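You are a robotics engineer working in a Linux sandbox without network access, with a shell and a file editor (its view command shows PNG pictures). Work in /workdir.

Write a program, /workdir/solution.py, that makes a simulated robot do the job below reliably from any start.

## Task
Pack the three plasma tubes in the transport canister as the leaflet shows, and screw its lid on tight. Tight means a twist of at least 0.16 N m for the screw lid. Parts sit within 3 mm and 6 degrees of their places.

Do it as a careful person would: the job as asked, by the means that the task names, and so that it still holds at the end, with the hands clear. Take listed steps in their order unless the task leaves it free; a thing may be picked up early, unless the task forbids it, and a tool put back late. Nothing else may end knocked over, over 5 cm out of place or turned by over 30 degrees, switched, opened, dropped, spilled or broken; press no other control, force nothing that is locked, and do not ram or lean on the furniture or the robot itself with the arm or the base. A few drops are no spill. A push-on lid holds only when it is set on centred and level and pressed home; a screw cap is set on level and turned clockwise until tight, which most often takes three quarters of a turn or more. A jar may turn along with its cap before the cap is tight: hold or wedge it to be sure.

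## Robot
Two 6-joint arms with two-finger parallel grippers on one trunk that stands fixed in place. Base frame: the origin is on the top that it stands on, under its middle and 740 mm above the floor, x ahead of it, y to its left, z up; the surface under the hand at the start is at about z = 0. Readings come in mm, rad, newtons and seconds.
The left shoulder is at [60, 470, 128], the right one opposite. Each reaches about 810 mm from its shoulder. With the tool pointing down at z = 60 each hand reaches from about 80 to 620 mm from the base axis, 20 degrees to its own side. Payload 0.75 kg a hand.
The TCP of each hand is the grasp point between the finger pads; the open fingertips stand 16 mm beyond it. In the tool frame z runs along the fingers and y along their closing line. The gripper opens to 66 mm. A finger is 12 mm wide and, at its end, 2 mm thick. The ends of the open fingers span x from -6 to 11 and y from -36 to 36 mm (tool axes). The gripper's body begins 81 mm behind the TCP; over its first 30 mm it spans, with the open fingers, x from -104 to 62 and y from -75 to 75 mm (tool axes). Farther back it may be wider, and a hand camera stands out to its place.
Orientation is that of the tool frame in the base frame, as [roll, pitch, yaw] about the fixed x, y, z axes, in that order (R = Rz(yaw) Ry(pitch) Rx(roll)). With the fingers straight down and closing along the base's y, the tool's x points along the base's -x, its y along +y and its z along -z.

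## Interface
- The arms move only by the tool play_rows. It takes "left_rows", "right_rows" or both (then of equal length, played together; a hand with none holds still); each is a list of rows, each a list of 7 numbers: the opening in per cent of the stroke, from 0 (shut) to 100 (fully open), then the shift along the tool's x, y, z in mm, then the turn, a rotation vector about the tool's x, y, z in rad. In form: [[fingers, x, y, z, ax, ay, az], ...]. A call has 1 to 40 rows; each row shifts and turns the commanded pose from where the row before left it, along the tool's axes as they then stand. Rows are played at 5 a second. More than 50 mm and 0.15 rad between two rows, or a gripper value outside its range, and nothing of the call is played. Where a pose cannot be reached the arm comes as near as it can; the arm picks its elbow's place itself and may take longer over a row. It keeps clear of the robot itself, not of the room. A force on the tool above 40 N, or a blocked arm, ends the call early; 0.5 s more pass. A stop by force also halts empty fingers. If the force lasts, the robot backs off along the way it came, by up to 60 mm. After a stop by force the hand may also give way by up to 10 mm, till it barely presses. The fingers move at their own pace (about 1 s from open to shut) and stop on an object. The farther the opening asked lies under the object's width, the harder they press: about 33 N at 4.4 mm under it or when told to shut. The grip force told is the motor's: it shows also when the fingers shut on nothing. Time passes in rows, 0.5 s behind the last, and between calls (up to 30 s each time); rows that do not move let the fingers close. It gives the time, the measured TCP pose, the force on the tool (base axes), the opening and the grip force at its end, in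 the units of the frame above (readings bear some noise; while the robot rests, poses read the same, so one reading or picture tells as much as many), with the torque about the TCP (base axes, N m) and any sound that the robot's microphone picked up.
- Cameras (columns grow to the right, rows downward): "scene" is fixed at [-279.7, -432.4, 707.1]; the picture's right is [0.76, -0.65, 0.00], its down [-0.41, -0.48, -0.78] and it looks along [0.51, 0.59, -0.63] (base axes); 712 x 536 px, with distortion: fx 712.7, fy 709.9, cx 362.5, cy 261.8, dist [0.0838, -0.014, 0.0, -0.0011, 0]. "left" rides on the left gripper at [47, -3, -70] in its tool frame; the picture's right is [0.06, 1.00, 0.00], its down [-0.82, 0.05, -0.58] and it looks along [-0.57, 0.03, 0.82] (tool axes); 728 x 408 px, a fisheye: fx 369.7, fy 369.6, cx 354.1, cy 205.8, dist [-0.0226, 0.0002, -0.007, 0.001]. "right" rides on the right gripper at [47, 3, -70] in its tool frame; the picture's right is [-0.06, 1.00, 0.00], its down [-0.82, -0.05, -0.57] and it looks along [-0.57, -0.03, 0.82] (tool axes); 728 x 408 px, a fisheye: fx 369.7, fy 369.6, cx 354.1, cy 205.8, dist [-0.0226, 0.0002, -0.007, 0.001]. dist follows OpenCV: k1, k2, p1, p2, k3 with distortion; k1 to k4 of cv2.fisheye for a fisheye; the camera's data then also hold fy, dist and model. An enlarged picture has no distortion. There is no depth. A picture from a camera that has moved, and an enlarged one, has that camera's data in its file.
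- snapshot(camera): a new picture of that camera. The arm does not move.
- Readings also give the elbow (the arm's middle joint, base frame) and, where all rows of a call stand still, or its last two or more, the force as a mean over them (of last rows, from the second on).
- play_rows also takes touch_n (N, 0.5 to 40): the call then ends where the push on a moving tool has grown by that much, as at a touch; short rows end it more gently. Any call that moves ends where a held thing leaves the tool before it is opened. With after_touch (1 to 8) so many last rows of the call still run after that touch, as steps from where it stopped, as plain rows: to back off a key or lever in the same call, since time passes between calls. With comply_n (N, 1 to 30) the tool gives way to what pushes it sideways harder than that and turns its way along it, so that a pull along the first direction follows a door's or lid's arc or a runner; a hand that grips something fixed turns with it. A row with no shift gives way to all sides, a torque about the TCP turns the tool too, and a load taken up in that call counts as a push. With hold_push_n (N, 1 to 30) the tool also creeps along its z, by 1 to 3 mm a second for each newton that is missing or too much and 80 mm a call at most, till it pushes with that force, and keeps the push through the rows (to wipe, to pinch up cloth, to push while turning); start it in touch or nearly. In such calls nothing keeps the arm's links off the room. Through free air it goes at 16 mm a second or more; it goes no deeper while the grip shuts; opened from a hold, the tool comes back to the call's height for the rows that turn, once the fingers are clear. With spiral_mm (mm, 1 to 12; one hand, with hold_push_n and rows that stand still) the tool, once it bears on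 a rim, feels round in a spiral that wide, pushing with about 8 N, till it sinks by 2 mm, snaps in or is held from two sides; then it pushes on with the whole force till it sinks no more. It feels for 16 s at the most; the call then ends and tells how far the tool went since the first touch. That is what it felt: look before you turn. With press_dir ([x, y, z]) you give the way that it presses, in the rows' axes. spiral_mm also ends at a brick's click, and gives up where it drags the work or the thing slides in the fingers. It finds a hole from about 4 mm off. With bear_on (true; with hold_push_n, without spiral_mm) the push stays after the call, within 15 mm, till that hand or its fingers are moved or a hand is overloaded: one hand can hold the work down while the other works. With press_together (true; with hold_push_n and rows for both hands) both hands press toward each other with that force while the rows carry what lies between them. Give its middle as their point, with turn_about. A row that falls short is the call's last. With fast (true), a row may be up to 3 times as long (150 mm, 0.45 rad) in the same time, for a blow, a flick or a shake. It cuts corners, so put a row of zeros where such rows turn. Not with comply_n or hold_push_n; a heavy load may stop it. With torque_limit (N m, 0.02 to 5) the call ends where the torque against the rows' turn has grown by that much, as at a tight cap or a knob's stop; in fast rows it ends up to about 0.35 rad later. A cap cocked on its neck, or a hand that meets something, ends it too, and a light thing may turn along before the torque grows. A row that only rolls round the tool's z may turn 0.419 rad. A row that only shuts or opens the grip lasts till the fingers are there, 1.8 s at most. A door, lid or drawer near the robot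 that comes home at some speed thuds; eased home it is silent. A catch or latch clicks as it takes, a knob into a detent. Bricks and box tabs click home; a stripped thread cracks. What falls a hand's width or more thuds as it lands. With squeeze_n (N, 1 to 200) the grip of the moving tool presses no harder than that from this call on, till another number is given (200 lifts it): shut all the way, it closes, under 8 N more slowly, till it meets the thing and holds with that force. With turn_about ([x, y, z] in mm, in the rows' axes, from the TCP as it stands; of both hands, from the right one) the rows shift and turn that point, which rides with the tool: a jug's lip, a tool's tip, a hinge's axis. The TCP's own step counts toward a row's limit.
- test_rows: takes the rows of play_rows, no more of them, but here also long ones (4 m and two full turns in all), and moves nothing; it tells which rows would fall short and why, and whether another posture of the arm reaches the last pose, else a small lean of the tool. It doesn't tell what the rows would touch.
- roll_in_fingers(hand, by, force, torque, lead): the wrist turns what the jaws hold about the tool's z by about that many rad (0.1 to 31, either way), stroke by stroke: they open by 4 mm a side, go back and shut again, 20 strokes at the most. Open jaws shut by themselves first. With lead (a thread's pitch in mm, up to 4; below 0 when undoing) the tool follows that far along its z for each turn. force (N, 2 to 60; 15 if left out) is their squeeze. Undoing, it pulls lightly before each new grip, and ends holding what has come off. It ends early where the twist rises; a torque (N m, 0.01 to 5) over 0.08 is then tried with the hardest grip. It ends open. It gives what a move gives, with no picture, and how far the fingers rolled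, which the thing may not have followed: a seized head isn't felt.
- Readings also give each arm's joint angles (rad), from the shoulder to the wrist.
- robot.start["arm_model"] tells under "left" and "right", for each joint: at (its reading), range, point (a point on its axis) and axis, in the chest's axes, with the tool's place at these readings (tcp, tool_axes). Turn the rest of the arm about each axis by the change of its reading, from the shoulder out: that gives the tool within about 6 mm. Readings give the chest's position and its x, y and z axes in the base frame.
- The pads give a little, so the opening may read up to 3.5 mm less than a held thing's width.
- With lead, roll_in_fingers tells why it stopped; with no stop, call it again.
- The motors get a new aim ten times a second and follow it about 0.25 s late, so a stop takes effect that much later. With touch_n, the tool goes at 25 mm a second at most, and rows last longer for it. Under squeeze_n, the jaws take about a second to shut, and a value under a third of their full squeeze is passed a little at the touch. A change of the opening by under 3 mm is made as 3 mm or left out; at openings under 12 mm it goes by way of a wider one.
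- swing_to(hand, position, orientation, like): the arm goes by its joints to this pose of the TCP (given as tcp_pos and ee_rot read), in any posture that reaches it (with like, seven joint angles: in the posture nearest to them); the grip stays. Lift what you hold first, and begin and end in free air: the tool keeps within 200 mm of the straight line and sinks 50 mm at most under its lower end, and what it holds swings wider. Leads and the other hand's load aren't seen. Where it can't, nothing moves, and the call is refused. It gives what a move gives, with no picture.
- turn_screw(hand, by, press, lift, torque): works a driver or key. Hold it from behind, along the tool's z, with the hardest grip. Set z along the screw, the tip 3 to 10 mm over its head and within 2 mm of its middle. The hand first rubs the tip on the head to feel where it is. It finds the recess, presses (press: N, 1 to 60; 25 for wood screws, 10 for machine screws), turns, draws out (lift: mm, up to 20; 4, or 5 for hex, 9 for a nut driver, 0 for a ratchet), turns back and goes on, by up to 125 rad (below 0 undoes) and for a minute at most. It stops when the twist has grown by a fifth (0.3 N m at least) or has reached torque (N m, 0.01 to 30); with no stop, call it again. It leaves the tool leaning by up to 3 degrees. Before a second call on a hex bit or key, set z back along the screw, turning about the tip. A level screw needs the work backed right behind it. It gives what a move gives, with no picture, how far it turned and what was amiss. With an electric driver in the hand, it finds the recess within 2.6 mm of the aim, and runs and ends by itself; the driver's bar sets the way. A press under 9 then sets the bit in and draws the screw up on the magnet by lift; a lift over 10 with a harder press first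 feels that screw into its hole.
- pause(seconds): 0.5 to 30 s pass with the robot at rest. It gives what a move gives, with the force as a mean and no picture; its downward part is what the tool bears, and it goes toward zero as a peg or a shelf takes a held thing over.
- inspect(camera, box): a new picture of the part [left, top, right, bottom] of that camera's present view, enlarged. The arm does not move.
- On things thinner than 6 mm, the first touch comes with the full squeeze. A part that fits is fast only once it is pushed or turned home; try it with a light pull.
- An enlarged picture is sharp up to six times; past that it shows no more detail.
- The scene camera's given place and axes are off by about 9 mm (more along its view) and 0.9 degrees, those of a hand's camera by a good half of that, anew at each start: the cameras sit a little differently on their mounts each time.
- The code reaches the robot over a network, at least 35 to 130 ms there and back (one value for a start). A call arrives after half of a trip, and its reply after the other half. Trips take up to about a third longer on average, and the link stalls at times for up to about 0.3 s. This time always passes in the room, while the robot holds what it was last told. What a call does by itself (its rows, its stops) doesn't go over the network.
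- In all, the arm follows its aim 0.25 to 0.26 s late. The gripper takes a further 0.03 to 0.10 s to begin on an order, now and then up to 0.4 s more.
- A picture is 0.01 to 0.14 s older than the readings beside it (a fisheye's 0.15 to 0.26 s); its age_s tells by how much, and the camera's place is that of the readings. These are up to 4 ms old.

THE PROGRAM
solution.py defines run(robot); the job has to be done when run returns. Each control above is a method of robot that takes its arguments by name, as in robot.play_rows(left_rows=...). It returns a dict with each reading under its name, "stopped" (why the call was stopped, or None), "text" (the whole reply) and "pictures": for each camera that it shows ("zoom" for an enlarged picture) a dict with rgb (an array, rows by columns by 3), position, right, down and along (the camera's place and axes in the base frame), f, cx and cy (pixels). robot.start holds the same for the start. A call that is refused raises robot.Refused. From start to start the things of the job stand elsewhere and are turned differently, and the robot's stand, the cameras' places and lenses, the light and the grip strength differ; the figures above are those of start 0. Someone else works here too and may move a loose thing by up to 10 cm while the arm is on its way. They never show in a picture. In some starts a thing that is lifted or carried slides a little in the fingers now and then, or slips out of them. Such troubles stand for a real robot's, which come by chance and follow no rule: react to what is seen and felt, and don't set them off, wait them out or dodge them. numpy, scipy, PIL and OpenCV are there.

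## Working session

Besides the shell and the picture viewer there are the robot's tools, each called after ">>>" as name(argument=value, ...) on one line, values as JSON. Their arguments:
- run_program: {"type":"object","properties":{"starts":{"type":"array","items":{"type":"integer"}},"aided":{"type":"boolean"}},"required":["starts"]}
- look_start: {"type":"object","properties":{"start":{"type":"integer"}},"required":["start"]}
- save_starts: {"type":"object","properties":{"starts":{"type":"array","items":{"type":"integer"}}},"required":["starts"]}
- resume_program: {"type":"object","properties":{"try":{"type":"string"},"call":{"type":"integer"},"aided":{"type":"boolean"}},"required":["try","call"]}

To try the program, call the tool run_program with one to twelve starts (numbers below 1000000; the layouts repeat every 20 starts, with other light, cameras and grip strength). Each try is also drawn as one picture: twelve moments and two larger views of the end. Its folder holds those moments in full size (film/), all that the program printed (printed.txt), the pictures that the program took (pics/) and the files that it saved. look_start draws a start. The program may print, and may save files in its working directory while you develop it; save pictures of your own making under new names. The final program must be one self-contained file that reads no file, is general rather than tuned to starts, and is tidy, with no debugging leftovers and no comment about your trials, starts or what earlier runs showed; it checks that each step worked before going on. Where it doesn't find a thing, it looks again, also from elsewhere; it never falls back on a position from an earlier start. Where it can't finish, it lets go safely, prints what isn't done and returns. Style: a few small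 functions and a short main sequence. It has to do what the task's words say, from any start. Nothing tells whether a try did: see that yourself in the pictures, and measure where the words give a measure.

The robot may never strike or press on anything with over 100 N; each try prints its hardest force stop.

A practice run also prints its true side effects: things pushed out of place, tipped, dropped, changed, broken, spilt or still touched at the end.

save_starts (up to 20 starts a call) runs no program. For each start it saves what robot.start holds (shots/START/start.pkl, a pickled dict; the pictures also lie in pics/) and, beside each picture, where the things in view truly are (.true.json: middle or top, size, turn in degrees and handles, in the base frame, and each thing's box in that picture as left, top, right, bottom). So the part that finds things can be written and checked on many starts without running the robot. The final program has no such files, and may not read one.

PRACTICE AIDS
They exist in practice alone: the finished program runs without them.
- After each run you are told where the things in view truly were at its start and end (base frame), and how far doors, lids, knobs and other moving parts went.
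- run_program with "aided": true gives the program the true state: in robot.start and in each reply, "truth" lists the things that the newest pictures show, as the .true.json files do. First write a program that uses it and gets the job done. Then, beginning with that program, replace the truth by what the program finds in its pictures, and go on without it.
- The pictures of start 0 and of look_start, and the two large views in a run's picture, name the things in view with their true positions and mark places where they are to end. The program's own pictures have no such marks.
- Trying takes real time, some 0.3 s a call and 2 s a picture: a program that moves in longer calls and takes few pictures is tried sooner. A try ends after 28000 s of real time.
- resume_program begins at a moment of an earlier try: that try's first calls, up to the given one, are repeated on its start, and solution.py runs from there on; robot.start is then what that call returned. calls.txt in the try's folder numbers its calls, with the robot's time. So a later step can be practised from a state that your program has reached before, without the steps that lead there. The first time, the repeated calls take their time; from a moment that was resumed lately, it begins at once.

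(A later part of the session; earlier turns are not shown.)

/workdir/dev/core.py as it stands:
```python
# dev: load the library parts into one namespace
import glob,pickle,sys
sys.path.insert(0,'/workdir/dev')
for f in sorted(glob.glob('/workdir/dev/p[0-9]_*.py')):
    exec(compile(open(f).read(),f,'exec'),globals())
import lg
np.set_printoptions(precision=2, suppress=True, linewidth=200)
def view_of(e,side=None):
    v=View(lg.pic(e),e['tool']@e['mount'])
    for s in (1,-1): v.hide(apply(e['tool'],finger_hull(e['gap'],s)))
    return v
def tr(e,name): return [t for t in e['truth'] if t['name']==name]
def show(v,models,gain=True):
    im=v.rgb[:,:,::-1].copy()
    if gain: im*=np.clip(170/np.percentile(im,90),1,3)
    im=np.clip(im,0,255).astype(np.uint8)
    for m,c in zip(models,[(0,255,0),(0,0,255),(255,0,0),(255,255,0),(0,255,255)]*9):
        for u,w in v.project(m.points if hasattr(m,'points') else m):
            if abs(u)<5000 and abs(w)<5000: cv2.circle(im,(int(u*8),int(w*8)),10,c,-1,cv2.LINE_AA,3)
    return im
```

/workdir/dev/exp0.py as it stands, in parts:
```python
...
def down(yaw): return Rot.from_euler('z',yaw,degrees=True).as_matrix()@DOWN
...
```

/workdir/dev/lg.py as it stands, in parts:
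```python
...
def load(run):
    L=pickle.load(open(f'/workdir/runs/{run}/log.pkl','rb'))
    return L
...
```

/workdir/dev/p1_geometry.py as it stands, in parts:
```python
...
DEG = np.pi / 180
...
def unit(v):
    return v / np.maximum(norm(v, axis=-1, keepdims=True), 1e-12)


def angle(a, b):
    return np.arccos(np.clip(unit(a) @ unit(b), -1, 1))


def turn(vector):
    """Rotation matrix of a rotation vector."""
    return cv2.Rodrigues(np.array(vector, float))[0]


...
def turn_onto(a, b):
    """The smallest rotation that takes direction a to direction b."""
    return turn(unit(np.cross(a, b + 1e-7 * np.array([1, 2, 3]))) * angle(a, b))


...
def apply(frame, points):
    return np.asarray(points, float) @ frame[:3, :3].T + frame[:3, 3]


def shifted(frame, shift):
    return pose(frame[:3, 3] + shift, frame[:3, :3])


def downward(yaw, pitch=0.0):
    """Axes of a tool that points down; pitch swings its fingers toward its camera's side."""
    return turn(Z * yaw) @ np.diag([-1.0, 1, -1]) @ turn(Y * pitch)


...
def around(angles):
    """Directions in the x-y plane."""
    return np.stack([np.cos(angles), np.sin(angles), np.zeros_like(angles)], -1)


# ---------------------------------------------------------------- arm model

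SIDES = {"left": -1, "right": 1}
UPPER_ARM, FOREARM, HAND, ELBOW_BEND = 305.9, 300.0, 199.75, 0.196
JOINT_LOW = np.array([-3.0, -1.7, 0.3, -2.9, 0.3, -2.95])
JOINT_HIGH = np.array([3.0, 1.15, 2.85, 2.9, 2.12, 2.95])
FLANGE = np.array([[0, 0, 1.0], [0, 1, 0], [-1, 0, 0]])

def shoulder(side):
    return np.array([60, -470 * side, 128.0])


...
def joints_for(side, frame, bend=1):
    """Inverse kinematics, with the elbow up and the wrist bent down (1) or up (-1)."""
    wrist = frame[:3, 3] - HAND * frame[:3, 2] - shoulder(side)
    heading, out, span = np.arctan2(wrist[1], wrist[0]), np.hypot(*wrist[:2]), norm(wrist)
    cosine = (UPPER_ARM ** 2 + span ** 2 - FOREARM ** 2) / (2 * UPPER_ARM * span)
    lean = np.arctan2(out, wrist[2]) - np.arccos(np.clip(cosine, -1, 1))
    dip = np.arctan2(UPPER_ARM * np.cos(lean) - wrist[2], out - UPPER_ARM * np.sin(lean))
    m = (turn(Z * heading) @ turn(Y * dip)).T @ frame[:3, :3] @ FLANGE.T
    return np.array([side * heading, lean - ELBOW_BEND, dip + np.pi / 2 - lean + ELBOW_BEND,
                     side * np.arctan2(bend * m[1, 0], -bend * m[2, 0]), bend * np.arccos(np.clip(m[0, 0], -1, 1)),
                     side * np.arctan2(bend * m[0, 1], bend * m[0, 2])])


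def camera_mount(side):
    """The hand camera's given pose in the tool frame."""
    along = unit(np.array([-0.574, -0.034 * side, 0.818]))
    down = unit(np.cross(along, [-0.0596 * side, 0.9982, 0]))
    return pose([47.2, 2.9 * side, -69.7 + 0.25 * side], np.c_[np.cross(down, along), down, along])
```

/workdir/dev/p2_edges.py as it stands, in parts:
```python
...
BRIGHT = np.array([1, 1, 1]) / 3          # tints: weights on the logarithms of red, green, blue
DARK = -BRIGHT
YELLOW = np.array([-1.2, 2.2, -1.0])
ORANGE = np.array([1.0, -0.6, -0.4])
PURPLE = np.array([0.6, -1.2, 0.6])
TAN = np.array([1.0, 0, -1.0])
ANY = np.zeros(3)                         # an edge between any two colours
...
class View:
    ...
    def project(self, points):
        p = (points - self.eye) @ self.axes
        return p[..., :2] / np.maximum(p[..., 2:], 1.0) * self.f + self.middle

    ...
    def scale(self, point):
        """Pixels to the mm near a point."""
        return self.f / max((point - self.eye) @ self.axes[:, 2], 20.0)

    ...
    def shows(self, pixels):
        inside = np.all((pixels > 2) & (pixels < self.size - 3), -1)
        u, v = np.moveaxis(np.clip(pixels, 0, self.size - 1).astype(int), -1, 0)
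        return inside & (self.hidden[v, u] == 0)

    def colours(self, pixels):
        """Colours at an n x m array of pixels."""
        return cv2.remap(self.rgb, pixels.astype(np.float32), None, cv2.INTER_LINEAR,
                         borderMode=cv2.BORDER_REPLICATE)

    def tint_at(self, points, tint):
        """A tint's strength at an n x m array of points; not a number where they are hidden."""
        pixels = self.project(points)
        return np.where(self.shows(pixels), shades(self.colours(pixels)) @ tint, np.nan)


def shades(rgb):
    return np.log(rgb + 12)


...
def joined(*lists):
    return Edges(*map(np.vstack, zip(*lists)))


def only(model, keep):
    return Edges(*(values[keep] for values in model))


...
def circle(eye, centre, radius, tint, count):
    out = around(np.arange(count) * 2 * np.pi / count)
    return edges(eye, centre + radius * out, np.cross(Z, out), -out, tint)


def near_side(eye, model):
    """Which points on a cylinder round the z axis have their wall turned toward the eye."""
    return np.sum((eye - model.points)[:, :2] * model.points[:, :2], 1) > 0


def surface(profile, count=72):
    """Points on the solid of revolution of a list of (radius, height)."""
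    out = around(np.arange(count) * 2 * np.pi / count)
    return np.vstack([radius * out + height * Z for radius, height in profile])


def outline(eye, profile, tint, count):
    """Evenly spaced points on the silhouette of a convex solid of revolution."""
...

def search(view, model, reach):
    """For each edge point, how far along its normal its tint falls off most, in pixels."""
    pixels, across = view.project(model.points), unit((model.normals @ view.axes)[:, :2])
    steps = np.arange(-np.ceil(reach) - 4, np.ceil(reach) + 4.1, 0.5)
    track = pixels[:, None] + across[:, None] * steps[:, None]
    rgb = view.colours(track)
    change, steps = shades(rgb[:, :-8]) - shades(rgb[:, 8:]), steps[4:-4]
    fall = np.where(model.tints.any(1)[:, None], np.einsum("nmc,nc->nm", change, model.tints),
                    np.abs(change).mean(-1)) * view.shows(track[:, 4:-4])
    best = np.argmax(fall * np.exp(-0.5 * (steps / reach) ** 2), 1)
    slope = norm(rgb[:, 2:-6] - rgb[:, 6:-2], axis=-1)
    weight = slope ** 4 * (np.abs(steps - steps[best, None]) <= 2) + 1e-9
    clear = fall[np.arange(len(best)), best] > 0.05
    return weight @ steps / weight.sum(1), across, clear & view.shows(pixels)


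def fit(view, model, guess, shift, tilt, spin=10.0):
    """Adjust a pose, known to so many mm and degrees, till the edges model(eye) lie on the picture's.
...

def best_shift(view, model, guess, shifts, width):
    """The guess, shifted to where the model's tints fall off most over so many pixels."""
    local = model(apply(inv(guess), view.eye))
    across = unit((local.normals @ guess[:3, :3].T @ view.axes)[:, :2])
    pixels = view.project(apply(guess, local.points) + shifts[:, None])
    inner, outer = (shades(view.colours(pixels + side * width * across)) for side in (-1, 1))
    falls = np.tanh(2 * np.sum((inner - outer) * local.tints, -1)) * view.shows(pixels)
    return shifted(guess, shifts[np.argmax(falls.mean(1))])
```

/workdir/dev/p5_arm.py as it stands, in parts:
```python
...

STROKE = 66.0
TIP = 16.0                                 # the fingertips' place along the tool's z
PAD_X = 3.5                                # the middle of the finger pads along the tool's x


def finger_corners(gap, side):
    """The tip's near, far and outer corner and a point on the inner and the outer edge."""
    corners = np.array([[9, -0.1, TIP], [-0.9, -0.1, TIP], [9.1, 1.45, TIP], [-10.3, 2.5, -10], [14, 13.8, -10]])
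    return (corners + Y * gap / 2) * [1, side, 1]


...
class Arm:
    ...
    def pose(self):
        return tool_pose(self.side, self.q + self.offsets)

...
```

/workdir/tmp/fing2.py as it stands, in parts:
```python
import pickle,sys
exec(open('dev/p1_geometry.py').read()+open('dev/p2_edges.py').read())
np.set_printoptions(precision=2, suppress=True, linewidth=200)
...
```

View /workdir/tmp/s.png

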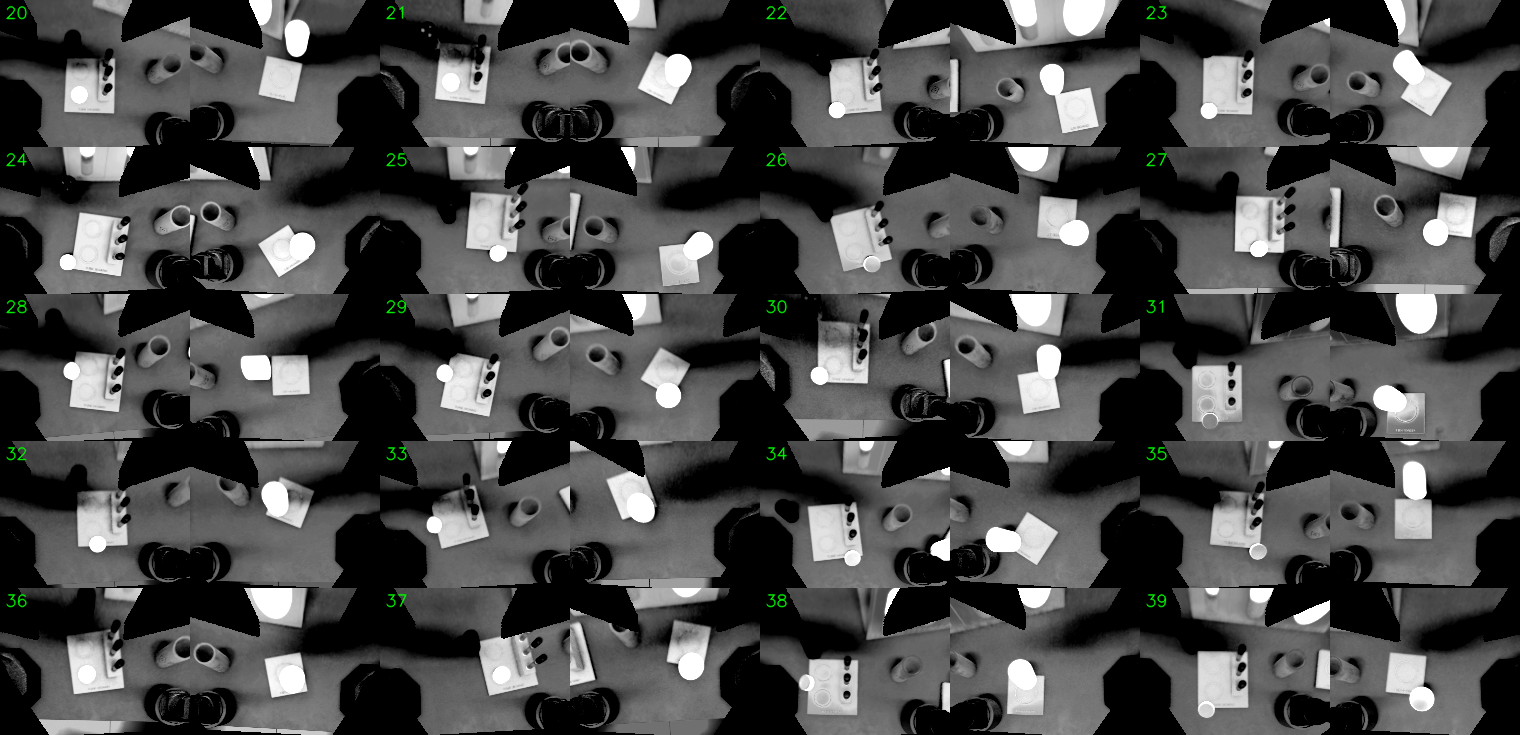

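```bash
cd /workdir && mkdir -p dev/old3 && cp dev/p[0-9]_*.py dev/old3/ && python3 - <<'E'
import re
p='dev/p1_geometry.py'; s=open(p).read()
s=s.replace('''JOINT_LOW = np.array([-3.0, -1.7, 0.3, -2.9, 0.3, -2.95])
JOINT_HIGH = np.array([3.0, 1.15, 2.85, 2.9, 2.12, 2.95])
''','''JOINT_LOW = np.array([-3.0, -1.7, 0.52, -2.9, -1.7, -2.95])
JOINT_HIGH = np.array([3.0, 1.15, 2.95, 2.9, 2.1, 2.95])
''')
s=s.replace('''    wrist = frame[:3, 3] - HAND * frame[:3, 2] - shoulder(side)
''','''    wrist = frame[:3, 3] - HAND * frame[:3, 2] - shoulder(side)
    wrist *= min(1, 600 / norm(wrist))
''')
s=s.replace('''def camera_mount(side):''','''def slack(q):
    """How far the joints are from their limits, from a straight wrist, and the hand from the forearm."""
    return min(*(q - JOINT_LOW), *(JOINT_HIGH - q), abs(q[4]) - 0.3, max(1.85 - q[4], 2.3 - abs(q[5])))


def camera_mount(side):''')
s=s.replace('''# ---------------------------------------------------------------- arm model
''','''def grid(reach, step, heights=(0,)):
    """Shifts on a square grid, at some heights."""
    along = np.arange(-reach, reach + 0.1, step)
    return np.stack(np.meshgrid(along, along, heights), -1).reshape(-1, 3)


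def realigned(old, new):
    """A round part's new pose, with its old turn about its own axis."""
    return pose(new[:3, 3], turn_onto(old[:3, 2], new[:3, 2]) @ old[:3, :3])


# ---------------------------------------------------------------- arm model
''')
s=s.replace('''def downward(yaw''','''def spin(yaw):
    return pose(axes=turn(Z * yaw))


def downward(yaw''')
open(p,'w').write(s)

p='dev/p2_edges.py'; s=open(p).read()
i=s.index('def best_shift')
s=s[:i]+'''def best_shift(view, model, guess, shifts, width=1.5):
    """The guess, shifted to where the model's tints fall off most within so many mm, and how much."""
    local = model(apply(inv(guess), view.eye))
    across = unit((local.normals @ guess[:3, :3].T @ view.axes)[:, :2]) * width * view.scale(guess[:3, 3])
    pixels = view.project(apply(guess, local.points) + shifts[:, None])
    change = shades(view.colours(pixels - across)) - shades(view.colours(pixels + across))
    scores = np.mean(np.tanh(3 * falls(local, change)) * view.shows(pixels), 1)
    return shifted(guess, shifts[np.argmax(scores)]), scores.max()


'''
s=s.replace('''def search(view, model, reach):''','''def falls(model, change):
    """How much each edge point's tint falls off, given changes of colour with the points last but one."""
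    return np.where(model.tints.any(1), np.sum(change * model.tints, -1), np.abs(change).mean(-1))


def search(view, model, reach):''')
s=s.replace('''    fall = np.where(model.tints.any(1)[:, None], np.einsum("nmc,nc->nm", change, model.tints),
                    np.abs(change).mean(-1)) * view.shows(track[:, 4:-4])
''','''    fall = falls(model, change.swapaxes(0, 1)).T * view.shows(track[:, 4:-4])
''')
open(p,'w').write(s)
E
cat > dev/p3_parts.py <<'E'
# ---------------------------------------------------------------- the parts

class Part(namedtuple("Part", "name radius half profile tint details depth squeeze")):
    """A round part. Its origin is its middle, and its z axis points to the end that belongs on top.

    The profile is that of its tinted piece. It is gripped depth mm below its top with squeeze newtons.
    """

    def edges(self, eye):
        return joined(outline(eye, self.profile, self.tint, 90), *self.details(eye))

    def hull(self, frame):
        return apply(frame, surface([(self.radius, -self.half), (self.radius, self.half)], 24))

    def foot(self, frame):
        """The height of its lowest point."""
        return self.hull(frame)[:, 2].min()

    @property
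    def size(self):
        return np.hypot(self.radius, self.half)

    @property
    def opening(self):
        return min(2 * self.radius + 14, STROKE)

    @property
    def patch(self):
        """The middle of its tinted piece, along its axis."""
        return (self.profile[0][1] + self.profile[-1][1]) / 2


def rounded(radius, top, bevel):
    return [(radius - bevel * (1 - np.cos(a)), top - bevel * (1 - np.sin(a))) for a in np.linspace(0, np.pi / 2, 4)]


def canister_details(eye):
    return [circle(eye, 30 * Z, 23.5, DARK, 70)]


def pad_details(eye):
    shoulder_line = circle(eye, 6.5 * np.sign(eye[2]) * Z, 22.45, ANY, 50)
    return [only(shoulder_line, near_side(eye, shoulder_line))]


def foam_details(eye):
    return [circle(eye, (hole - 0.5 * Z) * [1, 1, np.sign(eye[2])], 6.75, DARK, 16) for hole in HOLES
            if abs(eye[2]) - 25 > 0.4 * norm(eye)]


def tube_details(eye, low):
    body = outline(eye, [(6.5, 23)] + [(r, -z) for r, z in rounded(6.5, 40.5, 6.5)], ANY, 90)
    return [only(body, (body.points[:, 2] > low) & (body.points[:, 2] < 14))]


def lid_details(eye):
    return [circle(eye, -28.5 * Z, 27.2, DARK, 40)] if eye[2] < -29.5 - 0.3 * norm(eye) else []


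HOLES = 12 * around(np.arange(3) * 2 * np.pi / 3) + 25 * Z
CAP = [(7, 23.5), (7.8, 24.5)] + rounded(7.8, 40.5, 2)
CANISTER = Part("canister", 26.5, 31, [(26.5, -31), (26.5, 31)], ANY, canister_details, 20, 20)
PAD = Part("pad", 22.5, 8, [(21, -8), (22.45, -6.5), (22.45, 6.5), (21, 8)], YELLOW, pad_details, 9.5, 5)
FOAM = Part("foam insert", 22.5, 25, [(22.45, -25), (22.45, 25)], DARK, foam_details, 12, 4)
TUBE = Part("tube", 8, 40.5, CAP, PURPLE, partial(tube_details, low=-41), 14, 12)
RACKED_TUBE = TUBE._replace(details=partial(tube_details, low=-10))
LID = Part("lid", 30, 29.5, [(29.7, -29.5), (30, -29)] + rounded(30, 29.5, 3.5), ORANGE, lid_details, 24, 200)

# Heights of the middles of the packed parts, and of the lid when set on and when screwed down.
PAD_HOME, FOAM_HOME, TUBE_HOME, LID_SET_ON, LID_HOME = 12.0, 45.0, 60.5, 86.0, 79.7
THREAD = 0.52                              # mm of travel to a rad


E
cat > dev/p4_find.py <<'E'
# ---------------------------------------------------------------- finding parts in a picture

def leaning(tilt, count):
    """Axes that lean by so many degrees, all round."""
    return list(around(np.arange(count) * 2 * np.pi / count) * np.sin(tilt * DEG) + Z * np.cos(tilt * DEG))


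# A way for a part to lie about: its possible axes, the height of its tinted piece, and how that looks from
# above: at a height (level), a tint is stronger on one circle (inner) than on another (outer).
Lie = namedtuple("Lie", "part axes height level tint inner outer")
STANDING = [Z] + leaning(11, 6) + leaning(22, 10)
LOOSE_CANISTER = Lie(CANISTER, [Z], 31, 62, BRIGHT, 25, 20.5)
LOOSE_PAD = Lie(PAD, STANDING + leaning(33, 12), 17, 20, YELLOW, 12, 33)
LOOSE_FOAM = Lie(FOAM, STANDING + leaning(90, 30)[:15], 27, 30, DARK, 15, 40)
LOOSE_LID = Lie(LID, STANDING + leaning(90, 30)[:15], 35, 35, ORANGE, 18, 52)
TUBE_IN_RACK = Lie(RACKED_TUBE, [Z], 82.5, 82.5, PURPLE, 3, 17)
FALLEN_TUBE = Lie(TUBE, leaning(90, 48), 12, 12, PURPLE, 3, 17)
LID_ON_CANISTER = Lie(LID, [Z], 83, 83, ORANGE, 18, 52)
TABLE = np.moveaxis(np.mgrid[-70:370:2.0, -480:480:2.0, 0:1][..., 0], 0, -1)


def spots(view, lie):
    """Places where the picture looks as if a part lay there, the likeliest first."""
    score, places = 0, TABLE + lie.level * Z
    for out in around(np.arange(16) * np.pi / 8):
        inner, outer = (view.tint_at(places + radius * out, lie.tint) for radius in (lie.inner, lie.outer))
        score += np.nan_to_num(np.tanh(2 * (inner - outer))) / 16
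    score = cv2.GaussianBlur(score, (0, 0), abs(lie.outer - lie.inner) / 10)
    peaks = (score > 0.25) & (score == cv2.dilate(score, np.ones((21, 21)))) & (places[..., 0] < 350)
    return (TABLE + lie.height * Z)[peaks][np.argsort(-score[peaks])]


def boards(view):
    """Where the table is covered by the tan boards."""
    tan = view.tint_at(TABLE + 10 * Z, TAN)
    covered = np.nan_to_num(tan - np.nanmedian(tan[20:150, 80:400])) > 0.15
    covered = cv2.morphologyEx(covered.astype(np.uint8), cv2.MORPH_OPEN, np.ones((7, 7), np.uint8))
    return cv2.dilate(covered, np.ones((5, 5), np.uint8)) > 0


def spun(view, foam, filled=0):
    """The foam's pose, turned till its free holes lie on dark spots and the filled ones under purple ones."""
    ring = around(np.arange(8) * np.pi / 4)
    holes = (HOLES[filled:, None] + 4.5 * ring) * [1, 1, np.sign(apply(inv(foam), view.eye)[2])]
    caps = HOLES[:, None] + 6 * ring + (TUBE_HOME + TUBE.half - FOAM_HOME - FOAM.half) * Z

    def score(frame):
        dark = np.nan_to_num(view.tint_at(apply(frame, holes), DARK) + 5).mean()
        return dark + np.nansum(view.tint_at(apply(frame, caps), PURPLE)[:filled]) / 8
    return max((foam @ spin(a * DEG) for a in (range(-180, 180, 2) if filled else range(-60, 60, 2))), key=score)


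def shows_mouth(view, lid):
    """Whether the lid's end toward the camera is darker inside than on its rim."""
    end = np.sign(apply(inv(lid), view.eye)[2]) * LID.half * Z
    rings = np.array([r * around(np.arange(40) * np.pi / 20) + end for r in (24, 28.6)])
    inside, rim = np.nan_to_num(view.tint_at(apply(lid, rings), DARK))
    return np.median(inside - rim) > 0.1


def flipped(frame):
    return frame @ pose(axes=turn(X * np.pi))


def refine(view, part, guess, shift=3, tilt=5):
    """Fit a part's outline and then its details."""
    if part is FOAM:
        bare = partial(outline, profile=part.profile, tint=part.tint, count=90)
        guess, shift, tilt = spun(view, fit(view, bare, guess, shift, tilt).pose), 2, 3
    return fit(view, part.edges, guess, shift, tilt)


def scan(view, lie, spot, reach):
    """The best fit of a part that lies within reach of a spot."""
    part = lie.part
    model = partial(outline, profile=part.profile, tint=part.tint, count=60) if part in (FOAM, LID) else part.edges
    guesses = [best_shift(view, model, pose(spot - axis * part.patch, turn_onto(Z, axis)), grid(reach, 2))
               for axis in lie.axes]
    guesses.sort(key=lambda guess: -guess[1])
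    best = max((refine(view, part, guess, 4, 8) for guess, _ in guesses[:5]), key=lambda found: found.share)
    return right_way_up(view, part, best)


def right_way_up(view, part, found):
    """Tell the lid's open end from its top; of pad and foam, either end may be on top."""
    if part is LID and shows_mouth(view, found.pose) != (apply(inv(found.pose), view.eye)[2] < 0):
        return refine(view, part, flipped(found.pose))
    if part in (PAD, FOAM) and found.pose[2, 2] < 0:
        return found._replace(pose=flipped(found.pose))
    return found


E
python3 - <<'E'
p='/workdir/dev/p5_arm.py'; s=open(p).read()
s=s.replace('''STROKE = 66.0
TIP = 16.0                                 # the fingertips' place along the tool's z
PAD_X = 3.5                                # the middle of the finger pads along the tool's x


def finger_corners''','''def finger_corners''')
open(p,'w').write(s)
p='/workdir/dev/p1_geometry.py'; s=open(p).read()
s=s.replace('''FLANGE =''','''STIFFNESS = np.array([43, 265, 227, 10, 37, 10.0])        # of the joints, in N m to a rad
STROKE = 66.0
TIP = 16.0                                 # the fingertips' place along the tool's z
PAD_X = 3.5                                # the middle of the finger pads along the tool's x
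FLANGE =''')
open(p,'w').write(s)
E
cat > tmp/det3.py <<'E'
exec(open('/workdir/dev/core.py').read())
import time
LIES={'transport canister':LOOSE_CANISTER,'absorbent pad':LOOSE_PAD,'foam insert':LOOSE_FOAM,'plasma tube':TUBE_IN_RACK,'screw lid':LOOSE_LID}
def runs():
    for s in range(20,40): yield s,lg.load(('022' if s<30 else '023')+f'_start{s}')
def alltruth(L,name):
    for e in L:
        T=tr(e,name) if e['truth'] else []
        if T and (name!='plasma tube' or len(T)==3): return T
if __name__=='__main__':
  for s,L in runs():
    W=[e for e in L if e.get('tag')=='wide']; line=f'{s}: '
    for e,names in ((W[0],['transport canister','absorbent pad','foam insert','plasma tube']),(W[1],['transport canister','screw lid'])):
        v=view_of(e)
        for n in names:
            t0=time.time(); G=spots(v,LIES[n]); T=alltruth(L,n)
            line+=n.split()[-1][:4]+' '+''.join('*' if min(angle(g-v.eye,np.array(t['centre'])+Z*LIES[n].part.patch-v.eye) for t in T)<0.125 else '-' for g in G)+' | '
    print(line,'%.1f'%(time.time()-t0))
E
python3 tmp/det3.py
```

```text
20: cani *----------------- | pad *---- | inse *------------------- | tube ***----- | cani *-------------*---- | lid *-- |  0.2
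21: cani *-----------*--------- | pad *---- | inse *------------------ | tube ***----- | cani *-------------------*--- | lid *- |  0.3
22: cani ----**---------- | pad *---- | inse *----------------- | tube ***-- | cani *-------------------- | lid *--- |  0.3
23: cani *-----**------- | pad *---- | inse -*------------- | tube ***---- | cani *------------- | lid *-- |  0.3
24: cani *--------------- | pad *- | inse -*------------- | tube ***----- | cani *------*------ | lid * |  0.3
25: cani *--------*----------- | pad *---- | inse -*--------------------- | tube ***-- | cani *-------*-------- | lid *-- |  0.2
26: cani *----------------- | pad *-- | inse *----------------- | tube ***-- | cani *----------*----- | lid -*- |  0.3
27: cani *----------*----------- | pad *----- | inse *----------------- | tube ***-- | cani *-------------------- | lid *----- |  0.3
28: cani *------------ | pad *--- | inse *-------------------- | tube ***--- | cani *------------- | lid *- |  0.2
29: cani *------------- | pad *- | inse *-------------- | tube ***-- | cani *-------------* | lid *--- |  0.2
30: cani *------------- | pad ---- | inse *--------------*---- | tube ***---- | cani *----------------*- | lid *- |  0.3
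31: cani *------*----------- | pad *- | inse -*------------------- | tube ***-- | cani *-----*-------- | lid *- |  0.3
32: cani ----*-*------------ | pad *--- | inse *------------------ | tube **---- | cani *------------------- | lid * |  0.3
33: cani *--------- | pad ----- | inse ------------- | tube ***--- | cani *--------*--*--*-*--- | lid * |  0.2
34: cani *------------ | pad *-- | inse -*-------------- | tube ***-- | cani *-------*-----*- | lid *- |  0.2
35: cani *--------*-------- | pad *---- | inse *-------------- | tube ***--- | cani *----------*---- | lid * |  0.3
36: cani *------------* | pad *---- | inse *-*-------------------* | tube ***-- | cani *-----------*----- | lid *- |  0.3
37: cani -*------*--**---- | pad *- | inse *-------------- | tube ** | cani --------*-------------- | lid *---- |  0.3
38: cani *---------------- | pad *- | inse *----------------- | tube ***- | cani *-------------- | lid *-- |  0.3
39: cani *------------------- | pad *-- | inse -*------------------- | tube ***----- | cani *---*----------*- | lid *- |  0.3
```

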